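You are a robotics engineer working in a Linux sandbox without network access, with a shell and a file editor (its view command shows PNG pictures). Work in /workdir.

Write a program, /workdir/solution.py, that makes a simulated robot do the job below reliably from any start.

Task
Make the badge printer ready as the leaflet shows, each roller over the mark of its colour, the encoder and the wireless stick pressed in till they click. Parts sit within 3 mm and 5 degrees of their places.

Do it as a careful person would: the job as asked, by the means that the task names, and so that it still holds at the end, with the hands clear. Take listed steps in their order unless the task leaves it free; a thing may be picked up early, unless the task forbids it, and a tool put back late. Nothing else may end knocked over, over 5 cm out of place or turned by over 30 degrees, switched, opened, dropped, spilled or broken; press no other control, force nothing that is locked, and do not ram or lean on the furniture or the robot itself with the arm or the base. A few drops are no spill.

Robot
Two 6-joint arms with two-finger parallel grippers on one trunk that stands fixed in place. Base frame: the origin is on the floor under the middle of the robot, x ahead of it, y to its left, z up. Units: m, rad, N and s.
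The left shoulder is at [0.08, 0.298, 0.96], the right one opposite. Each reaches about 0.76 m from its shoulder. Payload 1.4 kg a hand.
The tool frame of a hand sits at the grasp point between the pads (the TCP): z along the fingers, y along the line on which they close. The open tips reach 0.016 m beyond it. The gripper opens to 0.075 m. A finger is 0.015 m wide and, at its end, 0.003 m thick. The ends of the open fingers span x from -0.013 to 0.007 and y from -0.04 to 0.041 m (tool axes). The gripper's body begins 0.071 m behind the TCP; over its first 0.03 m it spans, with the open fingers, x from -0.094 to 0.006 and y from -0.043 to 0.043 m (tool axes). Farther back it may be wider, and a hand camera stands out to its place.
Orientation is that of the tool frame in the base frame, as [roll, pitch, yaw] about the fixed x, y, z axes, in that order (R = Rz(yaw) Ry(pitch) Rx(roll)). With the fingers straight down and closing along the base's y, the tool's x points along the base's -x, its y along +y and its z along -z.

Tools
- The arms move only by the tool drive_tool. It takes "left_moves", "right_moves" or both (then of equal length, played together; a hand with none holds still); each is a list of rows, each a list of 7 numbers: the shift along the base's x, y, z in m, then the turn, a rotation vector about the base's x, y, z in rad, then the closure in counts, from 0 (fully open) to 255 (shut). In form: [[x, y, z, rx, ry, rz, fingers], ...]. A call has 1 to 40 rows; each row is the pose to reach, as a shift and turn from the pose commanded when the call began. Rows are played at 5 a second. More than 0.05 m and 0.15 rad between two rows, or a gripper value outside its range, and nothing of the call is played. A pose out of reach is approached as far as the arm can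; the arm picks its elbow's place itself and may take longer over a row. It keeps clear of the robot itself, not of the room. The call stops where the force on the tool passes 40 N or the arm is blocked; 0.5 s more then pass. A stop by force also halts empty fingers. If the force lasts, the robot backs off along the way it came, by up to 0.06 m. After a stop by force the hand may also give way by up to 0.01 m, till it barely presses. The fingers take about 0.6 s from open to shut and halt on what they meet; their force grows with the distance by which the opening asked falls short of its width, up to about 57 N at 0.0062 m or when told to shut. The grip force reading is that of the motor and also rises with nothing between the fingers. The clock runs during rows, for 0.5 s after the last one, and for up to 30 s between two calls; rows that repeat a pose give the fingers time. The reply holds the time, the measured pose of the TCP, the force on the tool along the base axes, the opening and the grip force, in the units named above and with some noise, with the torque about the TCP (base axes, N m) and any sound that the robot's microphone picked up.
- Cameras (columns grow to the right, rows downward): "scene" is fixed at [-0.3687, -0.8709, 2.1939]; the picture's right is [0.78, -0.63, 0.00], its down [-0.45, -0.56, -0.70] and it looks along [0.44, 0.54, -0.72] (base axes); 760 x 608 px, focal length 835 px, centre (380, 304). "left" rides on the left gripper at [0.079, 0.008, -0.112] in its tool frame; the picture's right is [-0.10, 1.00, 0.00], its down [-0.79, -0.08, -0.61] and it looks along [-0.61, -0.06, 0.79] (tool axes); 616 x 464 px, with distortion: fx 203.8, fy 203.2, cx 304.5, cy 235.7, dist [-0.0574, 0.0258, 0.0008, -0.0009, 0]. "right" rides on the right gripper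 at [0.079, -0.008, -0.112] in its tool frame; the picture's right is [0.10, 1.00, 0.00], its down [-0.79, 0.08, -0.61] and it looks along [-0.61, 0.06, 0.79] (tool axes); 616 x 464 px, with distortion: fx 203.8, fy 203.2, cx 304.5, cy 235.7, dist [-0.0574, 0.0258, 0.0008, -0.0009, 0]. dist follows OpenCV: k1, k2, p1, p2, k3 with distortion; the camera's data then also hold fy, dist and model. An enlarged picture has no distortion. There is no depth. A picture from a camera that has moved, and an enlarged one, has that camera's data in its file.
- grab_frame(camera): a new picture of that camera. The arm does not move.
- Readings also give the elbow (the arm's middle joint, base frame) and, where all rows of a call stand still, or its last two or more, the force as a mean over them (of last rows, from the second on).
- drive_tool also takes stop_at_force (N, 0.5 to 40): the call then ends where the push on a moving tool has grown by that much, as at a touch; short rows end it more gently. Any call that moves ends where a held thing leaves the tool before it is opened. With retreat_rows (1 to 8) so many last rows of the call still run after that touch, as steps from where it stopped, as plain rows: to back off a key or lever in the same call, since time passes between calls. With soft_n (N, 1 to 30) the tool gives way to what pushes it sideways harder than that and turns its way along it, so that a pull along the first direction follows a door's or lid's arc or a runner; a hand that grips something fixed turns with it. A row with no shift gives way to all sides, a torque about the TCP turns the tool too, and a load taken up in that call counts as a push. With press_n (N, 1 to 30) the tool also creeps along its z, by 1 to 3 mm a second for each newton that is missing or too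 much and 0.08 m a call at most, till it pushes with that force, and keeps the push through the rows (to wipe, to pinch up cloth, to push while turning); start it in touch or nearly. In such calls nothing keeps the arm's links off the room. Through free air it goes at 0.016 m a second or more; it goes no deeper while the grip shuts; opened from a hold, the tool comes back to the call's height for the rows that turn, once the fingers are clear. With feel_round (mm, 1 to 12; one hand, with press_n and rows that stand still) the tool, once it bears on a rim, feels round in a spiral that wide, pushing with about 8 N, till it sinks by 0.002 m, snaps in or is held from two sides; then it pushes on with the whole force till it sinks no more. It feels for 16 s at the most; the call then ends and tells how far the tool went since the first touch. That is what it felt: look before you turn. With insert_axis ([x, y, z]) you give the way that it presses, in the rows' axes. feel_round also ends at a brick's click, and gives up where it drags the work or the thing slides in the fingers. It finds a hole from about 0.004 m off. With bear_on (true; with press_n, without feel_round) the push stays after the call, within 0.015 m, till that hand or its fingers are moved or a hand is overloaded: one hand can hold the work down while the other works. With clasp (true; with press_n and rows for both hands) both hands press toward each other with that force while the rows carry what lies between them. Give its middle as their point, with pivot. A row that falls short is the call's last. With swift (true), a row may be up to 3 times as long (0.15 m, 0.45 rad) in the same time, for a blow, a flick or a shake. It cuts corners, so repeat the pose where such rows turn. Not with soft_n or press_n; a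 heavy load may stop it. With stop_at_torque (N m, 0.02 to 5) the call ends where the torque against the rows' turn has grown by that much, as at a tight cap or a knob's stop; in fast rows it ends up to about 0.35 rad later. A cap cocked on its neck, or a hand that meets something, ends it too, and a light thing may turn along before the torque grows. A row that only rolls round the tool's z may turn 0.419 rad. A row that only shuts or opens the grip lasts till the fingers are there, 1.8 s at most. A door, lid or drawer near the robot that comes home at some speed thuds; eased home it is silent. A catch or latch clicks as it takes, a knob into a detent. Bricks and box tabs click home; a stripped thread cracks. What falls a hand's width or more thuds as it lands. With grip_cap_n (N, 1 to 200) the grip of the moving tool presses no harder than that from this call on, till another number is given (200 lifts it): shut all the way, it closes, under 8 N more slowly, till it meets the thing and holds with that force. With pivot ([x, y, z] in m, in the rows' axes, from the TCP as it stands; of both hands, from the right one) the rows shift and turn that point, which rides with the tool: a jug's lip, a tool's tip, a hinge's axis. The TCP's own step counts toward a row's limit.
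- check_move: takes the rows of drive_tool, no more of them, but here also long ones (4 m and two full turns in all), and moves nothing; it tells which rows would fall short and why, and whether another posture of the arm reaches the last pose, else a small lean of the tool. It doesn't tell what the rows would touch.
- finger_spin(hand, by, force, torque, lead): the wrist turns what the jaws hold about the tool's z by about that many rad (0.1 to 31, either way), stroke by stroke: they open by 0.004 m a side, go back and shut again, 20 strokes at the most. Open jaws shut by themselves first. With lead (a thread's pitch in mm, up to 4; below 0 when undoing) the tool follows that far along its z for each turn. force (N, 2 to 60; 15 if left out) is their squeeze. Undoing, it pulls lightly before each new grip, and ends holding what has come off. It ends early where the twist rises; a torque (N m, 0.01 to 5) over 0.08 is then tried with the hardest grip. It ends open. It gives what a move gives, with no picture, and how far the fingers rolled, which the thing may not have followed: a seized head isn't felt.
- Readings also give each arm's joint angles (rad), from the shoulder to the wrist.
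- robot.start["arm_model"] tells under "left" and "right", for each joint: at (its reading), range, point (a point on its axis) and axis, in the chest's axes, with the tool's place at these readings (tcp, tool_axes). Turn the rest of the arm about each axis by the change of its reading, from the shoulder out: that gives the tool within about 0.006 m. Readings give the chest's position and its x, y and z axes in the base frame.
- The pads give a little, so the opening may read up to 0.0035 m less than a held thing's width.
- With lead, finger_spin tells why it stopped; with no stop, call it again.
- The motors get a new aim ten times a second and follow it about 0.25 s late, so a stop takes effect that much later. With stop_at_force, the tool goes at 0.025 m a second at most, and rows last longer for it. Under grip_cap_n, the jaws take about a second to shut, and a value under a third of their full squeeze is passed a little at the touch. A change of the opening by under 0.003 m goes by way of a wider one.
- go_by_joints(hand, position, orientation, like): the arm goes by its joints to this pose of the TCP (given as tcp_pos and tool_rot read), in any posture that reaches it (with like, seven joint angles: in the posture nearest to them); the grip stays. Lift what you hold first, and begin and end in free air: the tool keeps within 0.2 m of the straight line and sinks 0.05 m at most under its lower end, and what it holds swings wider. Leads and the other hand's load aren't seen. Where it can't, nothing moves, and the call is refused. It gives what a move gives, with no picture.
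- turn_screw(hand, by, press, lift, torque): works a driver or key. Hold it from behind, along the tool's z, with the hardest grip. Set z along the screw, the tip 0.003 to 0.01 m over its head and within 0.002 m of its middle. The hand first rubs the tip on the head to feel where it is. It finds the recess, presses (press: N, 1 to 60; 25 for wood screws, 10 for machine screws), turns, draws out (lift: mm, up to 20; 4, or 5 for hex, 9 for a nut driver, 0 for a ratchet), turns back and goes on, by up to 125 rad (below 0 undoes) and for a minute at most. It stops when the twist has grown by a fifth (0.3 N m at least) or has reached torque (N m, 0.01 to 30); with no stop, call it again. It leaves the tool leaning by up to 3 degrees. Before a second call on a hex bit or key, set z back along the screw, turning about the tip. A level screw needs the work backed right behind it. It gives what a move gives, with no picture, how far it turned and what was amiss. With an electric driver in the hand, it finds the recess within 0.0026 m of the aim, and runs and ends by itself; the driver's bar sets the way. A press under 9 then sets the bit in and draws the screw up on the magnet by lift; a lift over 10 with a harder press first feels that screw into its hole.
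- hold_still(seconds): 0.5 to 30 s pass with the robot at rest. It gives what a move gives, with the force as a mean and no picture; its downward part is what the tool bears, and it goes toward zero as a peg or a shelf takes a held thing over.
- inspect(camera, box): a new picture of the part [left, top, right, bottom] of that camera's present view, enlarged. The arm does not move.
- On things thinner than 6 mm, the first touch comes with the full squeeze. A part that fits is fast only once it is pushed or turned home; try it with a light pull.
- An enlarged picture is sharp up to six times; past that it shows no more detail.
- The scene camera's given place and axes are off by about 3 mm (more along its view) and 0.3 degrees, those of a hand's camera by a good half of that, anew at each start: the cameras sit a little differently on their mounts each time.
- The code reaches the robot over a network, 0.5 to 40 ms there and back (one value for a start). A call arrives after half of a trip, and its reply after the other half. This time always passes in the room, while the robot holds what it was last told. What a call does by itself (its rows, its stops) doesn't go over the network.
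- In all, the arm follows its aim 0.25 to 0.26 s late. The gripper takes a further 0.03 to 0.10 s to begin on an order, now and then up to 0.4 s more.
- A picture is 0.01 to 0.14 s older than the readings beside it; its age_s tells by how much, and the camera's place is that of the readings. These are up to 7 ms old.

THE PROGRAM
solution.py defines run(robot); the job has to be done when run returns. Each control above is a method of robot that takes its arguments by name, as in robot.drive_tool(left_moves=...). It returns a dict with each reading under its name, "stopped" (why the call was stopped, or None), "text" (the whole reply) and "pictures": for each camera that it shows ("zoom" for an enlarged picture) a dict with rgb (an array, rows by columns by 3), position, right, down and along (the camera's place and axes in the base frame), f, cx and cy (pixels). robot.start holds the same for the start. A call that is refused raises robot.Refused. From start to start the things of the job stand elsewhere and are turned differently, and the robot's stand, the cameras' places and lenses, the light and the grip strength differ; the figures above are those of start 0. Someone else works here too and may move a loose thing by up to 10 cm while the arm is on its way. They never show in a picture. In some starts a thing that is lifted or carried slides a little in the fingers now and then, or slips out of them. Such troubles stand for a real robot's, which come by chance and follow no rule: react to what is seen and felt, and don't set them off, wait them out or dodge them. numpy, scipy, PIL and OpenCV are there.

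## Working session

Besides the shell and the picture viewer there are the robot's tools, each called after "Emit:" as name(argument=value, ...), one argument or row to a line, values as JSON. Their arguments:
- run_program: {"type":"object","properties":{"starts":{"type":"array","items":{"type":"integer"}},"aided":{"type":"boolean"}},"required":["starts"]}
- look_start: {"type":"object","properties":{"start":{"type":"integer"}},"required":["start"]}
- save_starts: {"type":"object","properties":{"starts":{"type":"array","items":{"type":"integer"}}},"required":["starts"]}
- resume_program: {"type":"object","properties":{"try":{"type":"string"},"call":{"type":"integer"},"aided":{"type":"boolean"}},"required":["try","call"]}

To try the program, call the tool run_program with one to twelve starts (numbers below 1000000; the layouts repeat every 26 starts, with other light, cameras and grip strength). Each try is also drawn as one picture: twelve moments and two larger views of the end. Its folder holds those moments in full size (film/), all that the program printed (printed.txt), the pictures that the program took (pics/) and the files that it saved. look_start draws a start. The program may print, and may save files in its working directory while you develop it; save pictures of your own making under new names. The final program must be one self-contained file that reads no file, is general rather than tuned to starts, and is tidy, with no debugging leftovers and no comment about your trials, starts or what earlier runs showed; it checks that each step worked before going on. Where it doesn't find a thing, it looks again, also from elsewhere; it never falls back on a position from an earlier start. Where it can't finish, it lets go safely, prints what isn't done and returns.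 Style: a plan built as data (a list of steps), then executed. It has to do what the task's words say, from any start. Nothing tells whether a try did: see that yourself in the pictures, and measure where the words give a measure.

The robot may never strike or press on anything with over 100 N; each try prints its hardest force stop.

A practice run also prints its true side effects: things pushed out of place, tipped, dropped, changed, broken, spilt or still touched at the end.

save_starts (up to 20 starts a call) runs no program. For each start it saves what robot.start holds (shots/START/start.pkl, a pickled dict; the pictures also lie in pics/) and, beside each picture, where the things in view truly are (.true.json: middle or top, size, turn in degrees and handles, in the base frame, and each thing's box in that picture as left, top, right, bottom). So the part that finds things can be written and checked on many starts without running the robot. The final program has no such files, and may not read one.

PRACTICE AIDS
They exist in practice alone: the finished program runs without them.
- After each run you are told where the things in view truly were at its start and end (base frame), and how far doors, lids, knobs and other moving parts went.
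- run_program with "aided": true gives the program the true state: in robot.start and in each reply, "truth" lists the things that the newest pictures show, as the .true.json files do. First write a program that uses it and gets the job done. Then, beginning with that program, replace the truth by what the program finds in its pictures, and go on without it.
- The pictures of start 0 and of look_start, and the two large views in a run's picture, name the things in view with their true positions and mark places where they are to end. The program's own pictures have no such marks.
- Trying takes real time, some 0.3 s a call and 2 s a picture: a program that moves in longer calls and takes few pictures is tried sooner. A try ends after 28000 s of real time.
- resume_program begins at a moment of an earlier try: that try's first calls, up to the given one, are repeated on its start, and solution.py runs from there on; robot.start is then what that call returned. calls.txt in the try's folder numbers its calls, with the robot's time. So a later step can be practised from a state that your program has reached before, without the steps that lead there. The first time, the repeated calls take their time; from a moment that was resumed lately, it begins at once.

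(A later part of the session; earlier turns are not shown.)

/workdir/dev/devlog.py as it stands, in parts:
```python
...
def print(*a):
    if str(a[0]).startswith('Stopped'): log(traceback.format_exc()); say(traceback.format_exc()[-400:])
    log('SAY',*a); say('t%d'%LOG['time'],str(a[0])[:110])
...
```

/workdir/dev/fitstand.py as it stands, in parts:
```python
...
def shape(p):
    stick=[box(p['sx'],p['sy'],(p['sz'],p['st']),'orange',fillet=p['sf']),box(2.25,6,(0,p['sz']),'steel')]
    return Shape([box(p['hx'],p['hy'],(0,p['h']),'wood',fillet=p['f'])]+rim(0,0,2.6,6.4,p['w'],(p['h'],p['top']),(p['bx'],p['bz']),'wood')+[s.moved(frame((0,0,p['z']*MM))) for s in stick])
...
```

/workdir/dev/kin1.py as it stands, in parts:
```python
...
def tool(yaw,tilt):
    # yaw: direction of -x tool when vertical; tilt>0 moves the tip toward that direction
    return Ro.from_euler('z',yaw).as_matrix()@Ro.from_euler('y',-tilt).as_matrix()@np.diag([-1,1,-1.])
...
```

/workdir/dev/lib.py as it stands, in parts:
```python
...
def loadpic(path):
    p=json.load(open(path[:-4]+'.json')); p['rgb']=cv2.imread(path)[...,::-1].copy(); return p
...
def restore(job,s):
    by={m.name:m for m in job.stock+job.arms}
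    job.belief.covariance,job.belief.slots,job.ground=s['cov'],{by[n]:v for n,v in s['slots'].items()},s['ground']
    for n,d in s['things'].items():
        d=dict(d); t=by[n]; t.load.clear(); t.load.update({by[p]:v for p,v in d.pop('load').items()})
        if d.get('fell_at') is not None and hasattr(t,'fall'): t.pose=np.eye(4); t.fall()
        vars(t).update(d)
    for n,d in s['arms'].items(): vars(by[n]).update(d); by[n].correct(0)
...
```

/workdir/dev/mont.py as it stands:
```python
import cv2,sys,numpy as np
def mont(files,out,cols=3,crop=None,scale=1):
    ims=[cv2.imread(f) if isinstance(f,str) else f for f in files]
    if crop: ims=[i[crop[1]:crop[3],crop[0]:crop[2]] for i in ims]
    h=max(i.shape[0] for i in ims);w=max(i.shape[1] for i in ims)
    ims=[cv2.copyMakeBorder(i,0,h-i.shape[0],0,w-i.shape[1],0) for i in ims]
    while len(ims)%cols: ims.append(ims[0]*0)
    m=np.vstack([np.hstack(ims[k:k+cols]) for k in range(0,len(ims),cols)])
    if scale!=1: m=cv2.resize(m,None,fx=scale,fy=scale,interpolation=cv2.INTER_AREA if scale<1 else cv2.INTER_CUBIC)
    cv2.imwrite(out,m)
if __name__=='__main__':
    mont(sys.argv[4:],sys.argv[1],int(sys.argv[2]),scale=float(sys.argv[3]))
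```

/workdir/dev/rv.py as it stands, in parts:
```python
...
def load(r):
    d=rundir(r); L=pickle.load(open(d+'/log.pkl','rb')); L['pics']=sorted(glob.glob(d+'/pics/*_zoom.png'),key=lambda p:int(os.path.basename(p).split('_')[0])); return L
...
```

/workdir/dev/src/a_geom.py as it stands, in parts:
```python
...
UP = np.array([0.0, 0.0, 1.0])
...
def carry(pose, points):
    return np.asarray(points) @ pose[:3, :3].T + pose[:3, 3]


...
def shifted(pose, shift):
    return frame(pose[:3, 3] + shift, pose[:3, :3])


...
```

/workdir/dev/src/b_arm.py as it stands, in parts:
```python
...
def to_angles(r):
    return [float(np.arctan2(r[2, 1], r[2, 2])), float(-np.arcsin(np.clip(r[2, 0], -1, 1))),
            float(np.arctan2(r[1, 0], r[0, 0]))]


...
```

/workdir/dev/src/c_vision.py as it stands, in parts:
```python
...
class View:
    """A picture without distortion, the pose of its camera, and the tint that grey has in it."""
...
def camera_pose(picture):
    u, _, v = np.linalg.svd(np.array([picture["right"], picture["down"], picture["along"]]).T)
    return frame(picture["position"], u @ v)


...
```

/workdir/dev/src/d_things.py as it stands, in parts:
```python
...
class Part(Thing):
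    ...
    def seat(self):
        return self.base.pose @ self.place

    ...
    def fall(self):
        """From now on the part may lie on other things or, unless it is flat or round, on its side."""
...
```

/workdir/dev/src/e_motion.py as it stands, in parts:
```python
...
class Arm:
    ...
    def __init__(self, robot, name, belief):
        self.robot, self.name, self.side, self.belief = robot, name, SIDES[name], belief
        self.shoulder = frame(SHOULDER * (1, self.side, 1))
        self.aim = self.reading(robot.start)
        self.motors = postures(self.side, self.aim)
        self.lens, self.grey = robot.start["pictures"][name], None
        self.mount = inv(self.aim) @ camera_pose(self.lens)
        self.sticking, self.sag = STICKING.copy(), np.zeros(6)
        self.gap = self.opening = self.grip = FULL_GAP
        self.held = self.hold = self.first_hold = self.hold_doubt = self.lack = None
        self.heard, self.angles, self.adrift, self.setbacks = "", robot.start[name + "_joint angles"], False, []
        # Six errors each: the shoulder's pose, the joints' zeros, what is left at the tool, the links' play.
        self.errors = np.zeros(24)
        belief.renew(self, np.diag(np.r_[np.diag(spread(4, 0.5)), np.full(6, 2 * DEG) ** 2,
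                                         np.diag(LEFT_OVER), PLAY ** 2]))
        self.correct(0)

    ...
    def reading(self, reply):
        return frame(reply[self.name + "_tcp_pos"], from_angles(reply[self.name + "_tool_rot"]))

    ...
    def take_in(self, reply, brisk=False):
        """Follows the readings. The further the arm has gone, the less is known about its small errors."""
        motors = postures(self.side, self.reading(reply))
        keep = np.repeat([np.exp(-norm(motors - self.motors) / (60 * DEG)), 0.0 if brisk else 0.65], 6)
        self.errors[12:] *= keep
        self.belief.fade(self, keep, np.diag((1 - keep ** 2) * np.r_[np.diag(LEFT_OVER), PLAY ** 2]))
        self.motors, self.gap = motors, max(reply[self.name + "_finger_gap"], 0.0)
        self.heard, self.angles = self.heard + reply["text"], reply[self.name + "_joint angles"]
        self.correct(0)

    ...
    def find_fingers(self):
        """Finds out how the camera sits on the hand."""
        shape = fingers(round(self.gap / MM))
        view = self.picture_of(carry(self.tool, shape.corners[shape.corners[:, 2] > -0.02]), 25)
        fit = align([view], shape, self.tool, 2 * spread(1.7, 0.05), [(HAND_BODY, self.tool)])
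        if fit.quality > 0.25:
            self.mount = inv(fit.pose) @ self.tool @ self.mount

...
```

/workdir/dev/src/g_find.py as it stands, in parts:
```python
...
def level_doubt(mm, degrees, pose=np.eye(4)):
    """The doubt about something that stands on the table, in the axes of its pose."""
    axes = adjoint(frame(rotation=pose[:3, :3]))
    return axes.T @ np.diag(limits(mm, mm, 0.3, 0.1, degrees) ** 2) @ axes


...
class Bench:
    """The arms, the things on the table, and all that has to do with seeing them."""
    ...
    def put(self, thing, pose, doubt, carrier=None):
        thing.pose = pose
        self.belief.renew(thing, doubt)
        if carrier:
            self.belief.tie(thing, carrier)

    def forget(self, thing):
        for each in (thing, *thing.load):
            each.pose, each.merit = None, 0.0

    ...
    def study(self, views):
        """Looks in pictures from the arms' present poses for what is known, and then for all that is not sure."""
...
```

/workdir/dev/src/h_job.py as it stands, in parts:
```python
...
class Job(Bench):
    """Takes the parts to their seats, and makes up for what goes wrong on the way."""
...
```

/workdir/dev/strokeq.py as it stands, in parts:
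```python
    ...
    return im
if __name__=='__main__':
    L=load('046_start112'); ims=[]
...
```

Emit:
run_program(
  starts=[140,142,143,144,145,146,147,148,149,150,151,162],
)

```text
start 140: the program ran to its end; ended at 783 s after 368 calls; force stops 0; side effects: none; picture: runs/057_start140/film.png
truly, at the start (base frame, m): feed roller middle [0.411, 0.182, 0.757], turned -118.0 degrees; cleaning roller middle [0.433, 0.224, 0.757], turned -118.0 degrees; ribbon cassette middle [0.419, 0.399, 0.754], turned 89.0 degrees; printer hood middle [0.585, 0.445, 0.78], turned 133.0 degrees; card hopper middle [0.488, -0.38, 0.766], turned -100.0 degrees; blank card stack middle [0.605, -0.163, 0.75], turned -106.0 degrees; card weight middle [0.391, -0.183, 0.75], turned 175.0 degrees; hopper lid middle [0.36, -0.02, 0.751], turned -101.0 degrees; card catcher middle [0.613, -0.316, 0.754], turned -85.0 degrees; card encoder middle [0.44, -0.013, 0.75], turned 5.0 degrees; wireless stick middle [0.466, 0.066, 0.769], turned -99.0 degrees; roller rest middle [0.422, 0.203, 0.752], turned -118.0 degrees; stick stand middle [0.466, 0.066, 0.749], turned -99.0 degrees; badge printer middle [0.58, 0.13, 0.79], turned -90.0 degrees
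truly, at the end (base frame, m): feed roller middle [0.581, 0.156, 0.815], turned -90.0 degrees; cleaning roller middle [0.581, 0.104, 0.815], turned -90.0 degrees; ribbon cassette middle [0.58, 0.13, 0.843], turned 90.0 degrees; printer hood middle [0.581, 0.13, 0.842], turned 90.0 degrees; card hopper middle [0.58, -0.002, 0.828], turned -90.0 degrees; blank card stack middle [0.58, -0.001, 0.816], turned -90.0 degrees; card weight middle [0.579, -0.001, 0.836], turned -90.0 degrees; hopper lid middle [0.58, -0.002, 0.859], turned -90.0 degrees; card catcher middle [0.58, 0.26, 0.816], turned 90.0 degrees; card encoder middle [0.58, 0.13, 0.812], turned 90.0 degrees; wireless stick middle [0.531, 0.26, 0.821], turned 92.0 degrees; roller rest middle [0.422, 0.204, 0.752], turned -118.0 degrees
card weight: it has been moved
The printer is ready.

start 142: the program ran to its end; ended at 723 s after 343 calls; force stops 0; side effects: none; picture: runs/057_start142/film.png
truly, at the start (base frame, m): feed roller middle [0.414, 0.094, 0.757], turned -110.0 degrees; cleaning roller middle [0.43, 0.139, 0.757], turned -110.0 degrees; ribbon cassette middle [0.49, 0.377, 0.754], turned -169.0 degrees; printer hood middle [0.745, 0.381, 0.78], turned -174.0 degrees; card hopper middle [0.531, -0.241, 0.766], turned -179.0 degrees; blank card stack middle [0.413, -0.221, 0.75], turned -17.0 degrees; card weight middle [0.717, -0.205, 0.75], turned 140.0 degrees; hopper lid middle [0.361, -0.11, 0.751], turned 53.0 degrees; card catcher middle [0.606, -0.364, 0.754], turned 17.0 degrees; card encoder middle [0.534, 0.256, 0.75], turned -89.0 degrees; wireless stick middle [0.456, -0.043, 0.769], turned -102.0 degrees; stick stand middle [0.456, -0.043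, 0.749], turned -102.0 degrees; badge printer middle [0.58, 0.03, 0.79], turned -90.0 degrees; roller rest middle [0.422, 0.116, 0.752], turned -110.0 degrees
truly, at the end (base frame, m): feed roller middle [0.58, 0.056, 0.815], turned -90.0 degrees; cleaning roller middle [0.581, 0.004, 0.815], turned -90.0 degrees; ribbon cassette middle [0.58, 0.03, 0.843], turned 90.0 degrees; printer hood middle [0.58, 0.03, 0.842], turned 90.0 degrees; card hopper middle [0.579, -0.102, 0.828], turned -90.0 degrees; blank card stack middle [0.579, -0.102, 0.816], turned 90.0 degrees; card weight middle [0.579, -0.101, 0.836], turned 90.0 degrees; hopper lid middle [0.58, -0.101, 0.859], turned 90.0 degrees; card catcher middle [0.581, 0.159, 0.816], turned -90.0 degrees; wireless stick middle [0.531, 0.16, 0.821], turned -91.0 degrees
The printer is ready.

start 143: the program ran to its end; ended at 787 s after 369 calls; force stops 0; side effects: none; picture: runs/057_start143/film.png
truly, at the start (base frame, m): feed roller middle [0.328, 0.251, 0.757], turned -97.0 degrees; cleaning roller middle [0.334, 0.299, 0.757], turned -97.0 degrees; ribbon cassette middle [0.477, 0.435, 0.754], turned -167.0 degrees; printer hood middle [0.711, 0.541, 0.78], turned -104.0 degrees; card hopper middle [0.393, -0.238, 0.766], turned -125.0 degrees; blank card stack middle [0.545, -0.127, 0.75], turned -44.0 degrees; card weight middle [0.402, -0.09, 0.75], turned -79.0 degrees; hopper lid middle [0.39, 0.026, 0.751], turned -166.0 degrees; card catcher middle [0.584, -0.31, 0.754], turned -39.0 degrees; card encoder middle [0.301, 0.083, 0.75], turned -65.0 degrees; wireless stick middle [0.422, 0.129, 0.769], turned -104.0 degrees; roller rest middle [0.331, 0.274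, 0.752], turned -97.0 degrees; stick stand middle [0.422, 0.129, 0.749], turned -104.0 degrees; badge printer middle [0.53, 0.18, 0.79], turned -90.0 degrees
truly, at the end (base frame, m): feed roller middle [0.531, 0.206, 0.815], turned -90.0 degrees; cleaning roller middle [0.531, 0.154, 0.815], turned -90.0 degrees; ribbon cassette middle [0.531, 0.18, 0.843], turned -90.0 degrees; printer hood middle [0.53, 0.18, 0.842], turned -90.0 degrees; card hopper middle [0.531, 0.049, 0.828], turned -90.0 degrees; blank card stack middle [0.531, 0.05, 0.816], turned -90.0 degrees; card weight middle [0.532, 0.049, 0.836], turned -89.0 degrees; hopper lid middle [0.531, 0.049, 0.859], turned -90.0 degrees; card catcher middle [0.53, 0.31, 0.816], turned -90.0 degrees; card encoder middle [0.53, 0.18, 0.812], turned 90.0 degrees; wireless stick middle [0.481, 0.31, 0.821], turned 89.0 degrees; roller rest middle [0.331, 0.274, 0.752], turned -97.0 degrees
catcher: it is not where it was
The printer is ready.

start 144: the program ran to its end; ended at 810 s after 397 calls; force stops 0; side effects: none; picture: runs/057_start144/film.png
truly, at the start (base frame, m): feed roller middle [0.356, 0.223, 0.757], turned -66.0 degrees; cleaning roller middle [0.336, 0.267, 0.757], turned -66.0 degrees; ribbon cassette middle [0.435, 0.435, 0.754], turned -166.0 degrees; printer hood middle [0.496, 0.59, 0.78], turned 51.0 degrees; card hopper middle [0.614, -0.11, 0.766], turned 98.0 degrees; blank card stack middle [0.495, -0.066, 0.75], turned 19.0 degrees; card weight middle [0.368, -0.263, 0.75], turned 12.0 degrees; hopper lid middle [0.369, -0.141, 0.751], turned 17.0 degrees; card catcher middle [0.676, -0.307, 0.754], turned 175.0 degrees; card encoder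 middle [0.375, 0.023, 0.75], turned -145.0 degrees; wireless stick middle [0.36, 0.117, 0.769], turned -70.0 degrees; stick stand middle [0.36, 0.117, 0.749], turned -70.0 degrees; roller rest middle [0.346, 0.245, 0.752], turned -66.0 degrees; badge printer middle [0.53, 0.18, 0.79], turned -90.0 degrees
truly, at the end (base frame, m): feed roller middle [0.531, 0.206, 0.815], turned -90.0 degrees; cleaning roller middle [0.53, 0.154, 0.815], turned -90.0 degrees; ribbon cassette middle [0.53, 0.179, 0.843], turned -90.0 degrees; printer hood middle [0.53, 0.179, 0.842], turned -90.0 degrees; card hopper middle [0.53, 0.049, 0.828], turned 90.0 degrees; blank card stack middle [0.53, 0.05, 0.816], turned -90.0 degrees; card weight middle [0.53, 0.049, 0.836], turned 90.0 degrees; hopper lid middle [0.531, 0.05, 0.859], turned -90.0 degrees; card catcher middle [0.531, 0.31, 0.816], turned -90.0 degrees; card encoder middle [0.53, 0.18, 0.812], turned 90.0 degrees; wireless stick middle [0.481, 0.31, 0.821], turned -91.0 degrees; roller rest middle [0.346, 0.246, 0.752], turned -66.0 degrees; stick stand middle [0.361, 0.117, 0.749], turned -71.0 degrees
hopper lid: it has been moved
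The printer is ready.

start 145: the program ran to its end; ended at 855 s after 417 calls; force stops 0; side effects: none; picture: runs/057_start145/film.png
truly, at the start (base frame, m): feed roller middle [0.485, 0.172, 0.757], turned -55.0 degrees; cleaning roller middle [0.457, 0.211, 0.757], turned -55.0 degrees; ribbon cassette middle [0.577, 0.404, 0.754], turned -160.0 degrees; printer hood middle [0.816, 0.411, 0.78], turned -123.0 degrees; card hopper middle [0.435, -0.266, 0.766], turned 54.0 degrees; blank card stack middle [0.567, -0.206, 0.75], turned -156.0 degrees; card weight middle [0.568, -0.329, 0.75], turned -68.0 degrees; hopper lid middle [0.459, -0.048, 0.751], turned 10.0 degrees; card catcher middle [0.809, -0.269, 0.754], turned -60.0 degrees; card encoder middle [0.438, 0.324, 0.75], turned 73.0 degrees; wireless stick middle [0.488, 0.052, 0.769], turned -86.0 degrees; roller rest middle [0.471, 0.191, 0.752], turned -55.0 degrees
truly, at the end (base frame, m): feed roller middle [0.63, 0.106, 0.815], turned -90.0 degrees; cleaning roller middle [0.63, 0.054, 0.815], turned -90.0 degrees; ribbon cassette middle [0.63, 0.079, 0.843], turned -90.0 degrees; printer hood middle [0.63, 0.08, 0.842], turned 90.0 degrees; card hopper middle [0.63, -0.051, 0.828], turned 90.0 degrees; blank card stack middle [0.63, -0.052, 0.816], turned -90.0 degrees; card weight middle [0.63, -0.051, 0.836], turned -90.0 degrees; hopper lid middle [0.629, -0.051, 0.859], turned -90.0 degrees; card catcher middle [0.63, 0.21, 0.816], turned -90.0 degrees; card encoder middle [0.63, 0.08, 0.812], turned 90.0 degrees; wireless stick middle [0.581, 0.21, 0.821], turned -89.0 degrees; roller rest middle [0.471, 0.192, 0.752], turned -55.0 degrees
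catcher: it has been moved
The printer is ready.

start 146: the program ran to its end; ended at 912 s after 434 calls; force stops 0; side effects: none; picture: runs/057_start146/film.png
truly, at the start (base frame, m): feed roller middle [0.496, 0.21, 0.757], turned -87.0 degrees; cleaning roller middle [0.493, 0.257, 0.757], turned -87.0 degrees; ribbon cassette middle [0.52, 0.435, 0.754], turned 30.0 degrees; printer hood middle [0.746, 0.393, 0.78], turned 179.0 degrees; card hopper middle [0.648, -0.115, 0.766], turned -177.0 degrees; blank card stack middle [0.72, -0.271, 0.75], turned 55.0 degrees; card weight middle [0.453, -0.009, 0.75], turned 111.0 degrees; hopper lid middle [0.478, -0.14, 0.751], turned -37.0 degrees; card catcher middle [0.553, -0.281, 0.754], turned 54.0 degrees; card encoder middle [0.444, 0.152, 0.75], turned 40.0 degrees; wireless stick middle [0.522, 0.104, 0.769], turned -104.0 degrees; roller rest middle [0.495, 0.233, 0.752], turned -87.0 degrees
truly, at the end (base frame, m): feed roller middle [0.63, 0.156, 0.815], turned -90.0 degrees; cleaning roller middle [0.631, 0.103, 0.815], turned -90.0 degrees; ribbon cassette middle [0.63, 0.129, 0.843], turned 89.0 degrees; printer hood middle [0.631, 0.13, 0.842], turned 90.0 degrees; card hopper middle [0.631, -0.001, 0.828], turned -90.0 degrees; blank card stack middle [0.631, -0.001, 0.816], turned 90.0 degrees; card weight middle [0.63, -0.001, 0.836], turned 90.0 degrees; hopper lid middle [0.631, -0.001, 0.859], turned -90.0 degrees; card catcher middle [0.63, 0.26, 0.816], turned -90.0 degrees; card encoder middle [0.63, 0.13, 0.812], turned 90.0 degrees; wireless stick middle [0.582, 0.26, 0.821], turned -90.0 degrees; roller rest middle [0.496, 0.234, 0.752], turned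 -86.0 degrees
hopper: it is not where it was
The printer is ready.

start 147: the program ran to its end; ended at 752 s after 368 calls; force stops 0; side effects: none; picture: runs/057_start147/film.png
truly, at the start (base frame, m): feed roller middle [0.363, 0.214, 0.757], turned -72.0 degrees; cleaning roller middle [0.348, 0.26, 0.757], turned -72.0 degrees; ribbon cassette middle [0.355, 0.383, 0.754], turned 146.0 degrees; printer hood middle [0.59, 0.497, 0.78], turned -38.0 degrees; card hopper middle [0.664, -0.166, 0.766], turned 29.0 degrees; blank card stack middle [0.352, -0.237, 0.75], turned 42.0 degrees; card weight middle [0.501, -0.18, 0.75], turned 63.0 degrees; hopper lid middle [0.345, -0.011, 0.751], turned -150.0 degrees; card catcher middle [0.702, -0.343, 0.754], turned -101.0 degrees; card encoder middle [0.365, 0.09, 0.75], turned 21.0 degrees; wireless stick middle [0.414, 0.109, 0.769], turned -103.0 degrees; roller rest middle [0.356, 0.236, 0.752], turned -72.0 degrees
truly, at the end (base frame, m): feed roller middle [0.531, 0.156, 0.815], turned -90.0 degrees; cleaning roller middle [0.529, 0.104, 0.815], turned -90.0 degrees; ribbon cassette middle [0.531, 0.13, 0.843], turned -90.0 degrees; printer hood middle [0.53, 0.13, 0.842], turned -90.0 degrees; card hopper middle [0.53, -0.001, 0.828], turned 90.0 degrees; blank card stack middle [0.531, -0.002, 0.816], turned -90.0 degrees; card weight middle [0.531, -0.001, 0.836], turned 90.0 degrees; hopper lid middle [0.53, -0.001, 0.859], turned -90.0 degrees; card catcher middle [0.531, 0.26, 0.816], turned -90.0 degrees; card encoder middle [0.53, 0.13, 0.812], turned -90.0 degrees; wireless stick middle [0.481, 0.261, 0.821], turned -91.0 degrees; roller rest middle [0.358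, 0.237, 0.752], turned -72.0 degrees
hopper lid: it is not where it was
The printer is ready.

start 148: the program ran to its end; ended at 929 s after 422 calls; force stops 0; side effects: none; picture: runs/057_start148/film.png
truly, at the start (base frame, m): feed roller middle [0.398, 0.191, 0.757], turned -121.0 degrees; cleaning roller middle [0.422, 0.232, 0.757], turned -121.0 degrees; ribbon cassette middle [0.471, 0.476, 0.754], turned -73.0 degrees; printer hood middle [0.603, 0.551, 0.78], turned -104.0 degrees; card hopper middle [0.509, -0.187, 0.766], turned -45.0 degrees; blank card stack middle [0.542, -0.316, 0.75], turned 143.0 degrees; card weight middle [0.406, -0.237, 0.75], turned -100.0 degrees; hopper lid middle [0.421, -0.034, 0.751], turned -116.0 degrees; card catcher middle [0.706, -0.304, 0.754], turned 85.0 degrees; card encoder middle [0.426, 0.35, 0.75], turned 83.0 degrees; wireless stick middle [0.401, 0.111, 0.769], turned -94.0 degrees; stick stand middle [0.401, 0.111, 0.749], turned -94.0 degrees; roller rest middle [0.41, 0.211, 0.752], turned -121.0 degrees; badge printer middle [0.58, 0.13, 0.79], turned -90.0 degrees
truly, at the end (base frame, m): feed roller middle [0.581, 0.156, 0.815], turned -90.0 degrees; cleaning roller middle [0.581, 0.104, 0.815], turned -90.0 degrees; ribbon cassette middle [0.58, 0.13, 0.843], turned -90.0 degrees; printer hood middle [0.581, 0.129, 0.842], turned -90.0 degrees; card hopper middle [0.581, -0.001, 0.828], turned -90.0 degrees; blank card stack middle [0.58, -0.001, 0.816], turned 91.0 degrees; card weight middle [0.581, -0.001, 0.836], turned -90.0 degrees; hopper lid middle [0.581, -0.002, 0.859], turned -90.0 degrees; card catcher middle [0.58, 0.26, 0.816], turned -89.0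 degrees; card encoder middle [0.58, 0.13, 0.812], turned 90.0 degrees; wireless stick middle [0.531, 0.259, 0.821], turned -89.0 degrees; roller rest middle [0.412, 0.212, 0.752], turned -121.0 degrees
card stack: it slipped out of the fingers
The printer is ready.

start 149: the program ran to its end; ended at 1295 s after 664 calls; force stops 0; side effects: none; picture: runs/057_start149/film.png
truly, at the start (base frame, m): feed roller middle [0.29, 0.409, 0.757], turned -69.0 degrees; cleaning roller middle [0.273, 0.454, 0.757], turned -69.0 degrees; ribbon cassette middle [0.306, 0.658, 0.754], turned 107.0 degrees; printer hood middle [0.626, 0.676, 0.78], turned -15.0 degrees; card hopper middle [0.509, -0.021, 0.766], turned -53.0 degrees; blank card stack middle [0.292, -0.004, 0.75], turned 136.0 degrees; card weight middle [0.329, -0.129, 0.75], turned -119.0 degrees; hopper lid middle [0.315, 0.124, 0.751], turned -45.0 degrees; card catcher middle [0.738, -0.051, 0.754], turned -77.0 degrees; card encoder middle [0.518, 0.529, 0.75], turned 133.0 degrees; wireless stick middle [0.339, 0.297, 0.769], turned -90.0 degrees; roller rest middle [0.282, 0.431, 0.752], turned -69.0 degrees; stick stand middle [0.339, 0.297, 0.749], turned -90.0 degrees
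truly, at the end (base frame, m): feed roller middle [0.481, 0.306, 0.815], turned -90.0 degrees; cleaning roller middle [0.481, 0.254, 0.815], turned -90.0 degrees; ribbon cassette middle [0.481, 0.28, 0.843], turned 90.0 degrees; printer hood middle [0.48, 0.279, 0.842], turned -90.0 degrees; card hopper middle [0.481, 0.149, 0.828], turned -90.0 degrees; blank card stack middle [0.481, 0.148, 0.816], turned 90.0 degrees; card weight middle [0.481, 0.149, 0.836], turned -90.0 degrees; hopper lid middle [0.481, 0.149, 0.859], turned -90.0 degrees; card catcher middle [0.48, 0.41, 0.816], turned -90.0 degrees; card encoder middle [0.48, 0.28, 0.812], turned -90.0 degrees; wireless stick middle [0.432, 0.41, 0.821], turned -89.0 degrees; roller rest middle [0.283, 0.432, 0.752], turned -69.0 degrees; stick stand middle [0.338, 0.297, 0.749], turned -91.0 degrees; badge printer middle [0.48, 0.28, 0.79], turned -90.0 degrees
catcher: it does not go in
catcher: it slipped out of the fingers
The printer is ready.

start 150: the program ran to its end; ended at 850 s after 377 calls; force stops 0; side effects: none; picture: runs/057_start150/film.png
truly, at the start (base frame, m): feed roller middle [0.384, 0.319, 0.757], turned -56.0 degrees; cleaning roller middle [0.358, 0.359, 0.757], turned -56.0 degrees; ribbon cassette middle [0.369, 0.52, 0.754], turned 114.0 degrees; printer hood middle [0.555, 0.646, 0.78], turned -153.0 degrees; card hopper middle [0.407, -0.239, 0.766], turned 148.0 degrees; blank card stack middle [0.603, -0.07, 0.75], turned 10.0 degrees; card weight middle [0.419, -0.088, 0.75], turned 163.0 degrees; hopper lid middle [0.307, 0.144, 0.751], turned 101.0 degrees; card catcher middle [0.649, -0.225, 0.754], turned -35.0 degrees; card encoder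 middle [0.422, 0.004, 0.75], turned 134.0 degrees; wireless stick middle [0.421, 0.101, 0.769], turned -110.0 degrees; stick stand middle [0.421, 0.101, 0.749], turned -110.0 degrees; roller rest middle [0.371, 0.339, 0.752], turned -56.0 degrees; badge printer middle [0.53, 0.23, 0.79], turned -90.0 degrees
truly, at the end (base frame, m): feed roller middle [0.531, 0.256, 0.815], turned -90.0 degrees; cleaning roller middle [0.531, 0.204, 0.815], turned -90.0 degrees; ribbon cassette middle [0.53, 0.229, 0.843], turned 90.0 degrees; printer hood middle [0.53, 0.23, 0.842], turned -90.0 degrees; card hopper middle [0.53, 0.099, 0.828], turned 90.0 degrees; blank card stack middle [0.529, 0.098, 0.816], turned -90.0 degrees; card weight middle [0.529, 0.098, 0.836], turned -90.0 degrees; hopper lid middle [0.53, 0.099, 0.859], turned -90.0 degrees; card catcher middle [0.53, 0.359, 0.816], turned -90.0 degrees; card encoder middle [0.53, 0.23, 0.812], turned 91.0 degrees; wireless stick middle [0.481, 0.36, 0.821], turned -91.0 degrees; roller rest middle [0.371, 0.339, 0.752], turned -57.0 degrees; badge printer middle [0.53, 0.23, 0.79], turned -90.0 degrees
card weight: it slipped out of the fingers
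The printer is ready.

start 151: the program ran to its end; ended at 728 s after 257 calls; force stops 0; side effects: none; picture: runs/057_start151/film.png
truly, at the start (base frame, m): feed roller middle [0.498, 0.133, 0.757], turned -97.0 degrees; cleaning roller middle [0.504, 0.18, 0.757], turned -97.0 degrees; ribbon cassette middle [0.552, 0.349, 0.754], turned -110.0 degrees; printer hood middle [0.75, 0.368, 0.78], turned 98.0 degrees; card hopper middle [0.619, -0.377, 0.766], turned -77.0 degrees; blank card stack middle [0.484, -0.288, 0.75], turned 118.0 degrees; card weight middle [0.408, -0.117, 0.75], turned 96.0 degrees; hopper lid middle [0.489, -0.414, 0.751], turned -180.0 degrees; card catcher middle [0.728, -0.323, 0.754], turned -7.0 degrees; card encoder middle [0.401, 0.08, 0.75], turned 73.0 degrees; wireless stick middle [0.478, -0.009, 0.769], turned -102.0 degrees; roller rest middle [0.501, 0.156, 0.752], turned -97.0 degrees
truly, at the end (base frame, m): feed roller middle [0.63, 0.005, 0.815], turned -90.0 degrees; cleaning roller middle [0.63, -0.046, 0.815], turned -90.0 degrees; ribbon cassette middle [0.63, -0.02, 0.843], turned -90.0 degrees; printer hood middle [0.63, -0.02, 0.842], turned 90.0 degrees; card hopper middle [0.63, -0.152, 0.828], turned -90.0 degrees; blank card stack middle [0.513, -0.266, 0.767], turned -87.0 degrees; card weight middle [0.408, -0.117, 0.75], turned 96.0 degrees; hopper lid middle [0.489, -0.414, 0.751], turned -180.0 degrees; card catcher middle [0.728, -0.323, 0.754], turned -7.0 degrees; card encoder middle [0.63, -0.02, 0.812], turned 89.0 degrees; wireless stick middle [0.478, -0.009, 0.769], turned -102.0 degrees
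card stack: it slipped out of the fingers
card stack: it is not where it was
card stack: no grasp reaches it
card stack: no grasp reaches it
Stopped: no grasp reaches it. Not done: put the blank cards into the hopper; lay the weight on the cards; put the lid on the hopper; stand the catcher in its place; press the wireless stick in till it clicks

start 162: the program ran to its end; ended at 906 s after 427 calls; force stops 0; side effects: none; picture: runs/057_start162/film.png
truly, at the start (base frame, m): feed roller middle [0.353, 0.303, 0.757], turned -107.0 degrees; cleaning roller middle [0.367, 0.349, 0.757], turned -107.0 degrees; ribbon cassette middle [0.473, 0.66, 0.754], turned 160.0 degrees; printer hood middle [0.7, 0.558, 0.78], turned -59.0 degrees; card hopper middle [0.773, -0.163, 0.766], turned 32.0 degrees; blank card stack middle [0.488, -0.102, 0.75], turned 64.0 degrees; card weight middle [0.653, -0.047, 0.75], turned 151.0 degrees; hopper lid middle [0.321, 0.012, 0.751], turned -169.0 degrees; card catcher middle [0.524, -0.231, 0.754], turned -38.0 degrees; card encoder middle [0.427, 0.0, 0.75], turned 120.0 degrees; wireless stick middle [0.375, 0.118, 0.769], turned -101.0 degrees; roller rest middle [0.36, 0.325, 0.752], turned -107.0 degrees; stick stand middle [0.375, 0.118, 0.749], turned -101.0 degrees; badge printer middle [0.53, 0.23, 0.79], turned -90.0 degrees; printer leaflet middle [0.715, 0.227, 0.873], turned -88.0 degrees
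truly, at the end (base frame, m): feed roller middle [0.53, 0.256, 0.815], turned -90.0 degrees; cleaning roller middle [0.531, 0.204, 0.815], turned -90.0 degrees; ribbon cassette middle [0.531, 0.229, 0.843], turned 90.0 degrees; printer hood middle [0.53, 0.229, 0.842], turned -90.0 degrees; card hopper middle [0.531, 0.098, 0.828], turned 90.0 degrees; blank card stack middle [0.531, 0.098, 0.816], turned -90.0 degrees; card weight middle [0.531, 0.1, 0.836], turned 90.0 degrees; hopper lid middle [0.531, 0.099, 0.859], turned -90.0 degrees; card catcher middle [0.531, 0.36, 0.816], turned -90.0 degrees; card encoder middle [0.53, 0.23, 0.812], turned -90.0 degrees; wireless stick middle [0.481, 0.36, 0.821], turned -91.0 degrees; roller rest middle [0.36, 0.325, 0.752], turned -107.0 degrees; badge printer middle [0.53, 0.23, 0.79], turned -90.0 degrees
hopper: it does not sit right
The printer is ready.
```

```bash
cd /workdir/runs/057_start151; tail -62 calls.txt | awk '{printf "%s:%s:%s ", $1,$2,substr($4,1,4)}'; echo; python - <<'P'
import cv2,numpy as np,glob
fs=sorted(glob.glob('pics/*_zoom.png'))[-32:]
print([f[5:8] for f in fs])
ims=[cv2.putText(cv2.resize(cv2.imread(f),(246,186)),f[5:8],(4,16),0,.55,(0,255,255),2) for f in fs]
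cv2.imwrite('/workdir/dev/ov.png',np.vstack([np.hstack(ims[i:i+8]) for i in range(0,32,8)]))
P
cat /workdir/dev/lib.py | head -60; cat /workdir/dev/t105.py | head -30
```

```text
196:452.5:driv 197:453.9:driv 198:458.4:driv 199:462.6:driv 200:465.5:driv 201:466.2:go_b 202:467.6:hold 203:472.3:driv 204:472.3:insp 205:472.4:insp 206:472.4:insp 207:472.4:insp 208:491.4:driv 209:494.1:driv 210:494.1:insp 211:494.2:insp 212:494.2:insp 213:494.2:insp 214:527.6:driv 215:531.7:driv 216:533.8:driv 217:533.8:insp 218:533.9:insp 219:541.6:driv 220:544.1:driv 221:548.1:driv 222:548.1:insp 223:548.1:insp 224:548.2:insp 225:548.2:insp 226:567.1:driv 227:569.8:driv 228:569.9:insp 229:569.9:insp 230:569.9:insp 231:570.0:insp 232:602.9:driv 233:605.7:driv 234:605.7:insp 235:605.7:insp 236:605.8:insp 237:605.8:insp 238:626.9:driv 239:629.7:driv 240:629.7:insp 241:629.7:insp 242:629.8:insp 243:629.8:insp 244:662.8:driv 245:665.5:driv 246:665.5:insp 247:665.6:insp 248:665.6:insp 249:665.6:insp 250:686.8:driv 251:689.6:driv 252:689.6:insp 253:689.6:insp 254:689.7:insp 255:689.7:insp 256:723.0:driv 257:728.0:driv 
['238', '239', '243', '244', '245', '246', '251', '252', '256', '257', '258', '259', '263', '264', '265', '266', '270', '271', '272', '273', '276', '277', '278', '279', '283', '284', '285', '286', '289', '290', '291', '292']
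import glob,json,pickle,os,sys,time
_d=os.path.dirname(os.path.abspath(__file__))
for _f in sorted(glob.glob(_d+'/src/*.py')): exec(compile(open(_f).read(),_f,'exec'))
from mont import mont
np.set_printoptions(precision=2,suppress=True,linewidth=170)
def loadpic(path):
    p=json.load(open(path[:-4]+'.json')); p['rgb']=cv2.imread(path)[...,::-1].copy(); return p
def draw(view,items,others=(),k=1,gain=1.0,col=None):
    im=np.clip(view.rgb[...,::-1]*gain,0,255).astype(np.uint8)
    im=cv2.resize(im,None,fx=k,fy=k,interpolation=cv2.INTER_CUBIC)
    for i,(sh,T) in enumerate(items):
        s=Strokes(view,sh,T,[x for j,x in enumerate(items) if j!=i]+list(others))
        for a,t,l in zip(s.at,s.tangent,s.length):
            p=((a-t*l*.25+.5)*k-.5)*16;q=((a+t*l*.25+.5)*k-.5)*16
            cv2.line(im,tuple(int(x) for x in p),tuple(int(x) for x in q),col or [(0,255,0),(255,0,255),(0,255,255),(255,255,0)][i%4],1,cv2.LINE_AA,4)
    return im
def restore(job,s):
    by={m.name:m for m in job.stock+job.arms}
    job.belief.covariance,job.belief.slots,job.ground=s['cov'],{by[n]:v for n,v in s['slots'].items()},s['ground']
    for n,d in s['things'].items():
        d=dict(d); t=by[n]; t.load.clear(); t.load.update({by[p]:v for p,v in d.pop('load').items()})
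        if d.get('fell_at') is not None and hasattr(t,'fall'): t.pose=np.eye(4); t.fall()
        vars(t).update(d)
    for n,d in s['arms'].items(): vars(by[n]).update(d); by[n].correct(0)
def snap(run,call):
    class Dummy: start=pickle.load(open('/workdir/shots/0/start.pkl','rb'))
    job=Job(Dummy); L=pickle.load(open('/workdir/runs/%s/log.pkl'%run,'rb')); restore(job,L['snaps'][call]); return job,L
from lib import *
job,L=snap('046_start105',159); part=job.parts['card stack']; t=time.time()
m=plan_move(part,job.arms,job.things(),job.ground); print(m.arm.name,m.cost,np.degrees(m.arm.joints_for(part.pose@m.met)),m.target.drop,time.time()-t)
job,L=snap('046_start108',344); part=job.parts['wireless stick']
for k in range(4):
    m=plan_move(part,job.arms,job.things(),job.ground); print(m.arm.name,round(m.cost,2),m.met_width,np.degrees(m.arm.joints_for(part.pose@m.met)),m.target.drop)
    m.arm.setbacks.append(shifted(part.pose@m.met,UP*.06))
```

View /workdir/dev/ov.png

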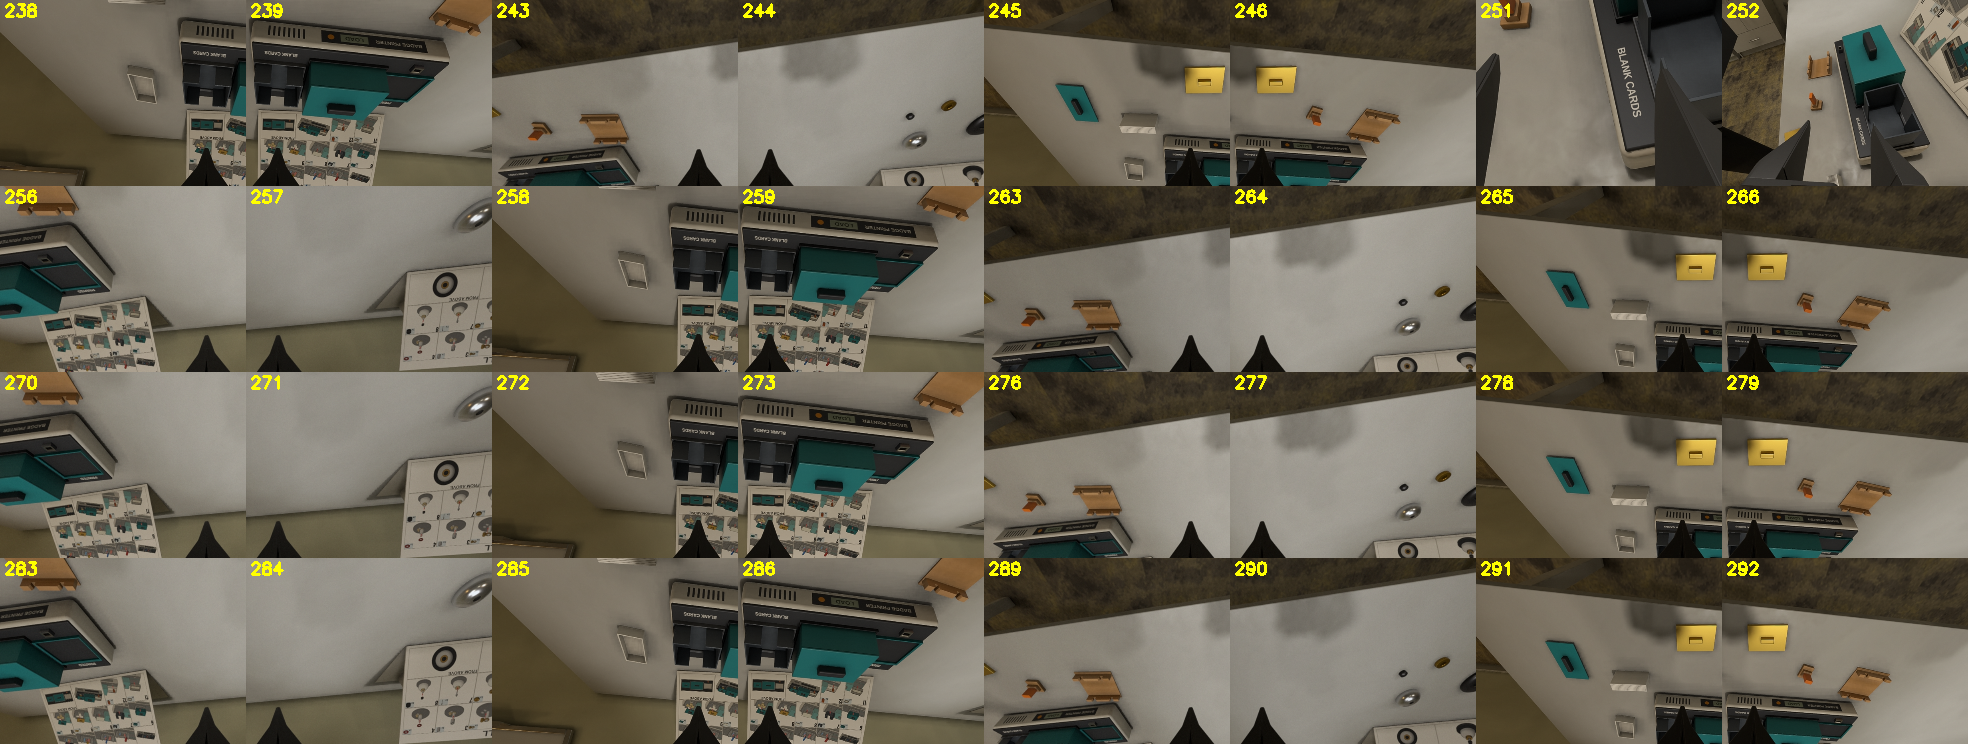

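```bash
cd /workdir/dev; cat > t151.py <<'P'
from lib import *
D='/workdir/runs/057_start151/pics/'
fs=sorted(glob.glob(D+'*_zoom.png'))
def P(n): return loadpic(D+'%03d_zoom.png'%n)
class Dummy: start=pickle.load(open('/workdir/shots/0/start.pkl','rb'))
job=Job(Dummy)
mounts={a:a.mount.copy() for a in job.arms}
def goto(arm,p,gap=0.0):
    T=camera_pose(p)@inv(mounts[arm])
    arm.take_in({arm.name+'_tcp_pos':T[:3,3],arm.name+'_tool_rot':to_angles(T),arm.name+'_finger_gap':gap,'text':'',arm.name+'_joint angles':[]},True)
def rnd(ns):
    vs=[]
    for arm,pair in zip(job.arms,(ns[:2],ns[2:])):
        goto(arm,P(pair[0]))
        vs+=[(arm,View(P(n),arm.tool@arm.mount,arm.grey)) for n in pair]
    return vs
ns=[int(f[-12:-9]) for f in fs]
for k in (0,2):
    p=P(ns[k]); arm=job.arms[int(p['position'][1]<0.15)]
    goto(arm,p,.075); arm.grey=View(p).grey
    arm.picture_of=lambda *a,arm=arm,k=k: View(P(ns[k+1]),arm.tool@arm.mount,arm.grey)
    arm.find_fingers(); del arm.picture_of
def show(): print(' '.join('%s%.2f'%(t.name.split()[-1][:4],t.merit) for t in job.stock if t.merit))
if not os.path.exists('t151.pkl'):
    for k in (4,8): job.study(rnd(ns[k:k+4])); show()
    ground=np.concatenate([carry(t.pose,t.block.corners)[:,:2] for t in job.things()])
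    pickle.dump(dict(cov=job.belief.covariance,slots={m.name:s for m,s in job.belief.slots.items()},ground=ground,
      arms={a.name:{k:getattr(a,k) for k in 'motors grey mount errors'.split()} for a in job.arms},
      things={t.name:dict(pose=t.pose,merit=t.merit,load={p.name:v for p,v in t.load.items()}) for t in job.stock}),open('t151.pkl','wb'))
restore(job,pickle.load(open('t151.pkl','rb')))
for name in list(job.parts)[:6]:
    p=job.parts[name]
    for h in job.holders: h.load.pop(p,None)
    job.put(p,p.seat(),level_doubt(.4,.4),p.base); job.fitted[p]=p.place
card=job.parts['card stack']; print('was',card.pose[:3,3]*1000)
card.pose=shifted(card.pose,UP*.03+np.array([.02,.02,0])); card.fall(); card.handled=True; job.forget(card)
_s=Bench.sightings
def sightings(self,arm,view,thing):
    for s in _s(self,arm,view,thing):
        if thing is card and s[0]>.3: print('   ',arm.name,'m%.2f q%.2f n%d'%(s[0],s[3].quality,s[3].count),np.round(carry(s[3].pose,card.shape.middle)*1000),'up',np.round(s[3].pose[2,:3],1),[r.name for r in s[4]])
        yield s
Bench.sightings=sightings
if __name__=='__main__':
  for r in ([236,237,238,239],[243,244,245,246],[256,257,258,259],[263,264,265,266]):
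    job.forget(card); print(r); job.study(rnd(r)); show(); print(card.pose is not None and carry(card.pose,card.shape.middle)*1000)
P
time python t151.py
```

```text
prin1.00 leaf0.72 rest0.60 cass0.63 hood0.76 hopp0.60 catc0.66
prin1.00 leaf0.72 rest0.64 stan0.74 enco0.64 cass0.63 hood0.76 hopp0.60 stac0.43 weig0.46 lid0.47 catc0.66
was [ 486.49 -282.32  739.97]
[236, 237, 238, 239]
    right m0.41 q0.65 n16 [ 583. -161.  763.] up [-0.4  0.1  0.9] ['printer']
    right m0.38 q0.57 n23 [ 575. -159.  783.] up [-1.   0.1 -0.2] ['printer']
    right m0.41 q0.61 n23 [ 574. -158.  784.] up [-1.  -0.1  0.2] ['printer']
    right m0.37 q0.71 n6 [ 588. -157.  771.] up [-1.   0.1 -0.1] ['printer']
    right m0.35 q0.59 n11 [ 590. -157.  773.] up [-1.  -0.1 -0.1] ['printer']
    right m0.35 q0.56 n26 [ 557. -157.  812.] up [-0.3  0.1  1. ] []
    right m0.38 q0.61 n24 [ 557. -158.  812.] up [ 0.3 -0.1  1. ] []
    right m0.34 q0.45 n13 [ 574. -173.  783.] up [-0.  1. -0.] ['printer']
    right m0.40 q0.61 n23 [ 574. -158.  784.] up [-1.   0.1 -0.2] ['printer']
    right m0.41 q0.62 n24 [ 574. -158.  784.] up [-1.  -0.1  0.2] ['printer']
    right m0.39 q0.74 n7 [ 587. -157.  771.] up [-1.   0.1 -0.1] ['printer']
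    right m0.30 q0.54 n10 [ 590. -156.  773.] up [-1.  -0.1 -0.1] ['printer']
    right m0.35 q0.58 n25 [ 557. -158.  813.] up [-0.3  0.1  1. ] []
    right m0.39 q0.64 n24 [ 557. -158.  812.] up [ 0.3 -0.1  1. ] []
    right m0.31 q0.48 n12 [ 593. -145.  850.] up [-0.1  1.  -0. ] []
    right m0.41 q0.65 n16 [ 583. -161.  763.] up [-0.4  0.1  0.9] ['printer']
    right m0.38 q0.57 n23 [ 575. -159.  783.] up [-1.   0.1 -0.2] ['printer']
    right m0.41 q0.61 n23 [ 574. -158.  784.] up [-1.  -0.1  0.2] ['printer']
    right m0.37 q0.71 n6 [ 588. -157.  771.] up [-1.   0.1 -0.1] ['printer']
    right m0.35 q0.59 n11 [ 590. -157.  773.] up [-1.  -0.1 -0.1] ['printer']
    right m0.35 q0.56 n26 [ 557. -157.  812.] up [-0.3  0.1  1. ] []
    right m0.38 q0.61 n24 [ 557. -158.  812.] up [ 0.3 -0.1  1. ] []
    right m0.34 q0.45 n13 [ 574. -173.  783.] up [-0.  1. -0.] ['printer']
    right m0.40 q0.61 n23 [ 574. -158.  784.] up [-1.   0.1 -0.2] ['printer']
    right m0.41 q0.62 n24 [ 574. -158.  784.] up [-1.  -0.1  0.2] ['printer']
    right m0.39 q0.74 n7 [ 587. -157.  771.] up [-1.   0.1 -0.1] ['printer']
    right m0.30 q0.54 n10 [ 590. -156.  773.] up [-1.  -0.1 -0.1] ['printer']
    right m0.35 q0.58 n25 [ 557. -158.  813.] up [-0.3  0.1  1. ] []
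    right m0.39 q0.64 n24 [ 557. -158.  812.] up [ 0.3 -0.1  1. ] []
    right m0.31 q0.48 n12 [ 593. -145.  850.] up [-0.1  1.  -0. ] []
prin1.00 leaf0.72 rest0.75 stan0.74 enco0.64 cass0.63 hood0.76 hopp0.60 stac0.54 weig0.46 lid0.47 catc0.66
[ 557.74 -157.72  811.16]
[243, 244, 245, 246]
    left m0.48 q0.70 n11 [ 575. -160.  767.] up [-1.  0.  0.] ['printer']
    left m0.47 q0.70 n11 [ 575. -160.  767.] up [-1. -0. -0.] ['printer']
    left m0.34 q0.68 n9 [ 579. -144.  780.] up [-1.   0.   0.1] ['printer']
    right m0.66 q0.75 n19 [ 514. -262.  767.] up [-1.  0.  0.] []
    right m0.66 q0.76 n19 [ 514. -262.  767.] up [-1. -0. -0.] []
    right m0.65 q0.75 n19 [ 514. -262.  767.] up [-1.  0.  0.] []
    right m0.66 q0.75 n19 [ 514. -262.  767.] up [-1. -0. -0.] []
    right m0.31 q0.53 n7 [ 569. -164.  760.] up [-0.1 -0.1  1. ] ['printer']
    right m0.31 q0.53 n7 [ 569. -164.  760.] up [0.1 0.1 1. ] ['printer']
    right m0.30 q0.51 n8 [ 535. -168.  819.] up [-0.   0.1  1. ] []
    right m0.30 q0.51 n8 [ 535. -168.  819.] up [ 0.  -0.1  1. ] []
    right m0.45 q0.76 n11 [ 549. -171.  795.] up [-0.   0.9  0.3] []
    right m0.31 q0.52 n8 [ 535. -168.  819.] up [-0.   0.1  1. ] []
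    right m0.31 q0.52 n8 [ 535. -168.  819.] up [ 0.  -0.1  1. ] []
prin1.00 leaf0.72 rest0.76 stan0.76 enco0.64 cass0.63 hood0.76 hopp0.60 stac0.66 weig0.46 lid0.49 catc0.66
[ 514.31 -261.95  766.98]
[256, 257, 258, 259]
    right m0.31 q0.76 n6 [ 694. -104.  783.] up [-0.  1. -0.] ['printer']
    right m0.32 q0.78 n6 [ 694. -104.  783.] up [ 0.  1. -0.] ['printer']
    right m0.30 q0.42 n9 [ 585. -163.  750.] up [-0. -0.  1.] ['printer']
    right m0.30 q0.42 n9 [ 585. -163.  750.] up [0. 0. 1.] ['printer']
    right m0.42 q0.64 n26 [ 571. -156.  789.] up [-1.   0.1 -0.2] ['printer']
    right m0.40 q0.61 n23 [ 574. -160.  785.] up [-1.  -0.1  0.2] ['printer']
    right m0.41 q0.76 n7 [ 587. -158.  772.] up [-1.   0.1 -0.1] ['printer']
    right m0.36 q0.60 n12 [ 579. -157.  775.] up [-0.9 -0.1 -0.3] ['printer']
    right m0.36 q0.57 n26 [ 557. -158.  812.] up [-0.3  0.1  1. ] []
    right m0.31 q0.50 n20 [ 556. -159.  823.] up [ 0.2 -0.1  1. ] []
    right m0.30 q0.45 n15 [ 590. -149.  853.] up [-0.1  1.   0. ] []
    right m0.34 q0.52 n13 [ 591. -146.  852.] up [ 0.1  1.  -0. ] []
    right m0.38 q0.60 n17 [ 580. -159.  778.] up [-1.   0.1 -0.2] ['printer']
    right m0.37 q0.59 n16 [ 582. -159.  776.] up [-1.  -0.1  0.2] ['printer']
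    right m0.38 q0.74 n7 [ 587. -158.  771.] up [-1.   0.1 -0.1] ['printer']
    right m0.33 q0.51 n12 [ 591. -146.  852.] up [ 0.1  1.  -0. ] []
    right m0.31 q0.76 n6 [ 694. -104.  783.] up [-0.  1. -0.] ['printer']
    right m0.32 q0.78 n6 [ 694. -104.  783.] up [ 0.  1. -0.] ['printer']
    right m0.30 q0.42 n9 [ 585. -163.  750.] up [-0. -0.  1.] ['printer']
    right m0.30 q0.42 n9 [ 585. -163.  750.] up [0. 0. 1.] ['printer']
    right m0.42 q0.64 n26 [ 571. -156.  789.] up [-1.   0.1 -0.2] ['printer']
    right m0.40 q0.61 n23 [ 574. -160.  785.] up [-1.  -0.1  0.2] ['printer']
    right m0.41 q0.76 n7 [ 587. -158.  772.] up [-1.   0.1 -0.1] ['printer']
    right m0.36 q0.60 n12 [ 579. -157.  775.] up [-0.9 -0.1 -0.3] ['printer']
    right m0.36 q0.57 n26 [ 557. -158.  812.] up [-0.3  0.1  1. ] []
    right m0.31 q0.50 n20 [ 556. -159.  823.] up [ 0.2 -0.1  1. ] []
    right m0.30 q0.45 n15 [ 590. -149.  853.] up [-0.1  1.   0. ] []
    right m0.34 q0.52 n13 [ 591. -146.  852.] up [ 0.1  1.  -0. ] []
    right m0.38 q0.60 n17 [ 580. -159.  778.] up [-1.   0.1 -0.2] ['printer']
    right m0.37 q0.59 n16 [ 582. -159.  776.] up [-1.  -0.1  0.2] ['printer']
    right m0.38 q0.74 n7 [ 587. -158.  771.] up [-1.   0.1 -0.1] ['printer']
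    right m0.33 q0.51 n12 [ 591. -146.  852.] up [ 0.1  1.  -0. ] []
prin1.00 leaf0.72 rest0.76 stan0.76 enco0.64 cass0.63 hood0.76 hopp0.60 stac0.64 weig0.46 lid0.49 catc0.66
[ 557.69 -158.05  811.62]
[263, 264, 265, 266]
    left m0.44 q0.66 n10 [ 575. -160.  767.] up [-1.  0.  0.] ['printer']
    left m0.45 q0.67 n10 [ 575. -160.  767.] up [-1. -0. -0.] ['printer']
    right m0.66 q0.76 n19 [ 514. -262.  767.] up [-1.  0.  0.] []
    right m0.66 q0.76 n19 [ 514. -262.  767.] up [-1. -0. -0.] []
    right m0.66 q0.76 n19 [ 514. -262.  767.] up [-1.  0.  0.] []
    right m0.66 q0.76 n19 [ 514. -262.  767.] up [-1. -0. -0.] []
prin1.00 leaf0.72 rest0.76 stan0.76 enco0.64 cass0.63 hood0.76 hopp0.60 stac0.66 weig0.46 lid0.50 catc0.66
[ 514.24 -262.24  766.98]
real	1m44.951s
user	1m47.309s
sys	0m6.522s
```

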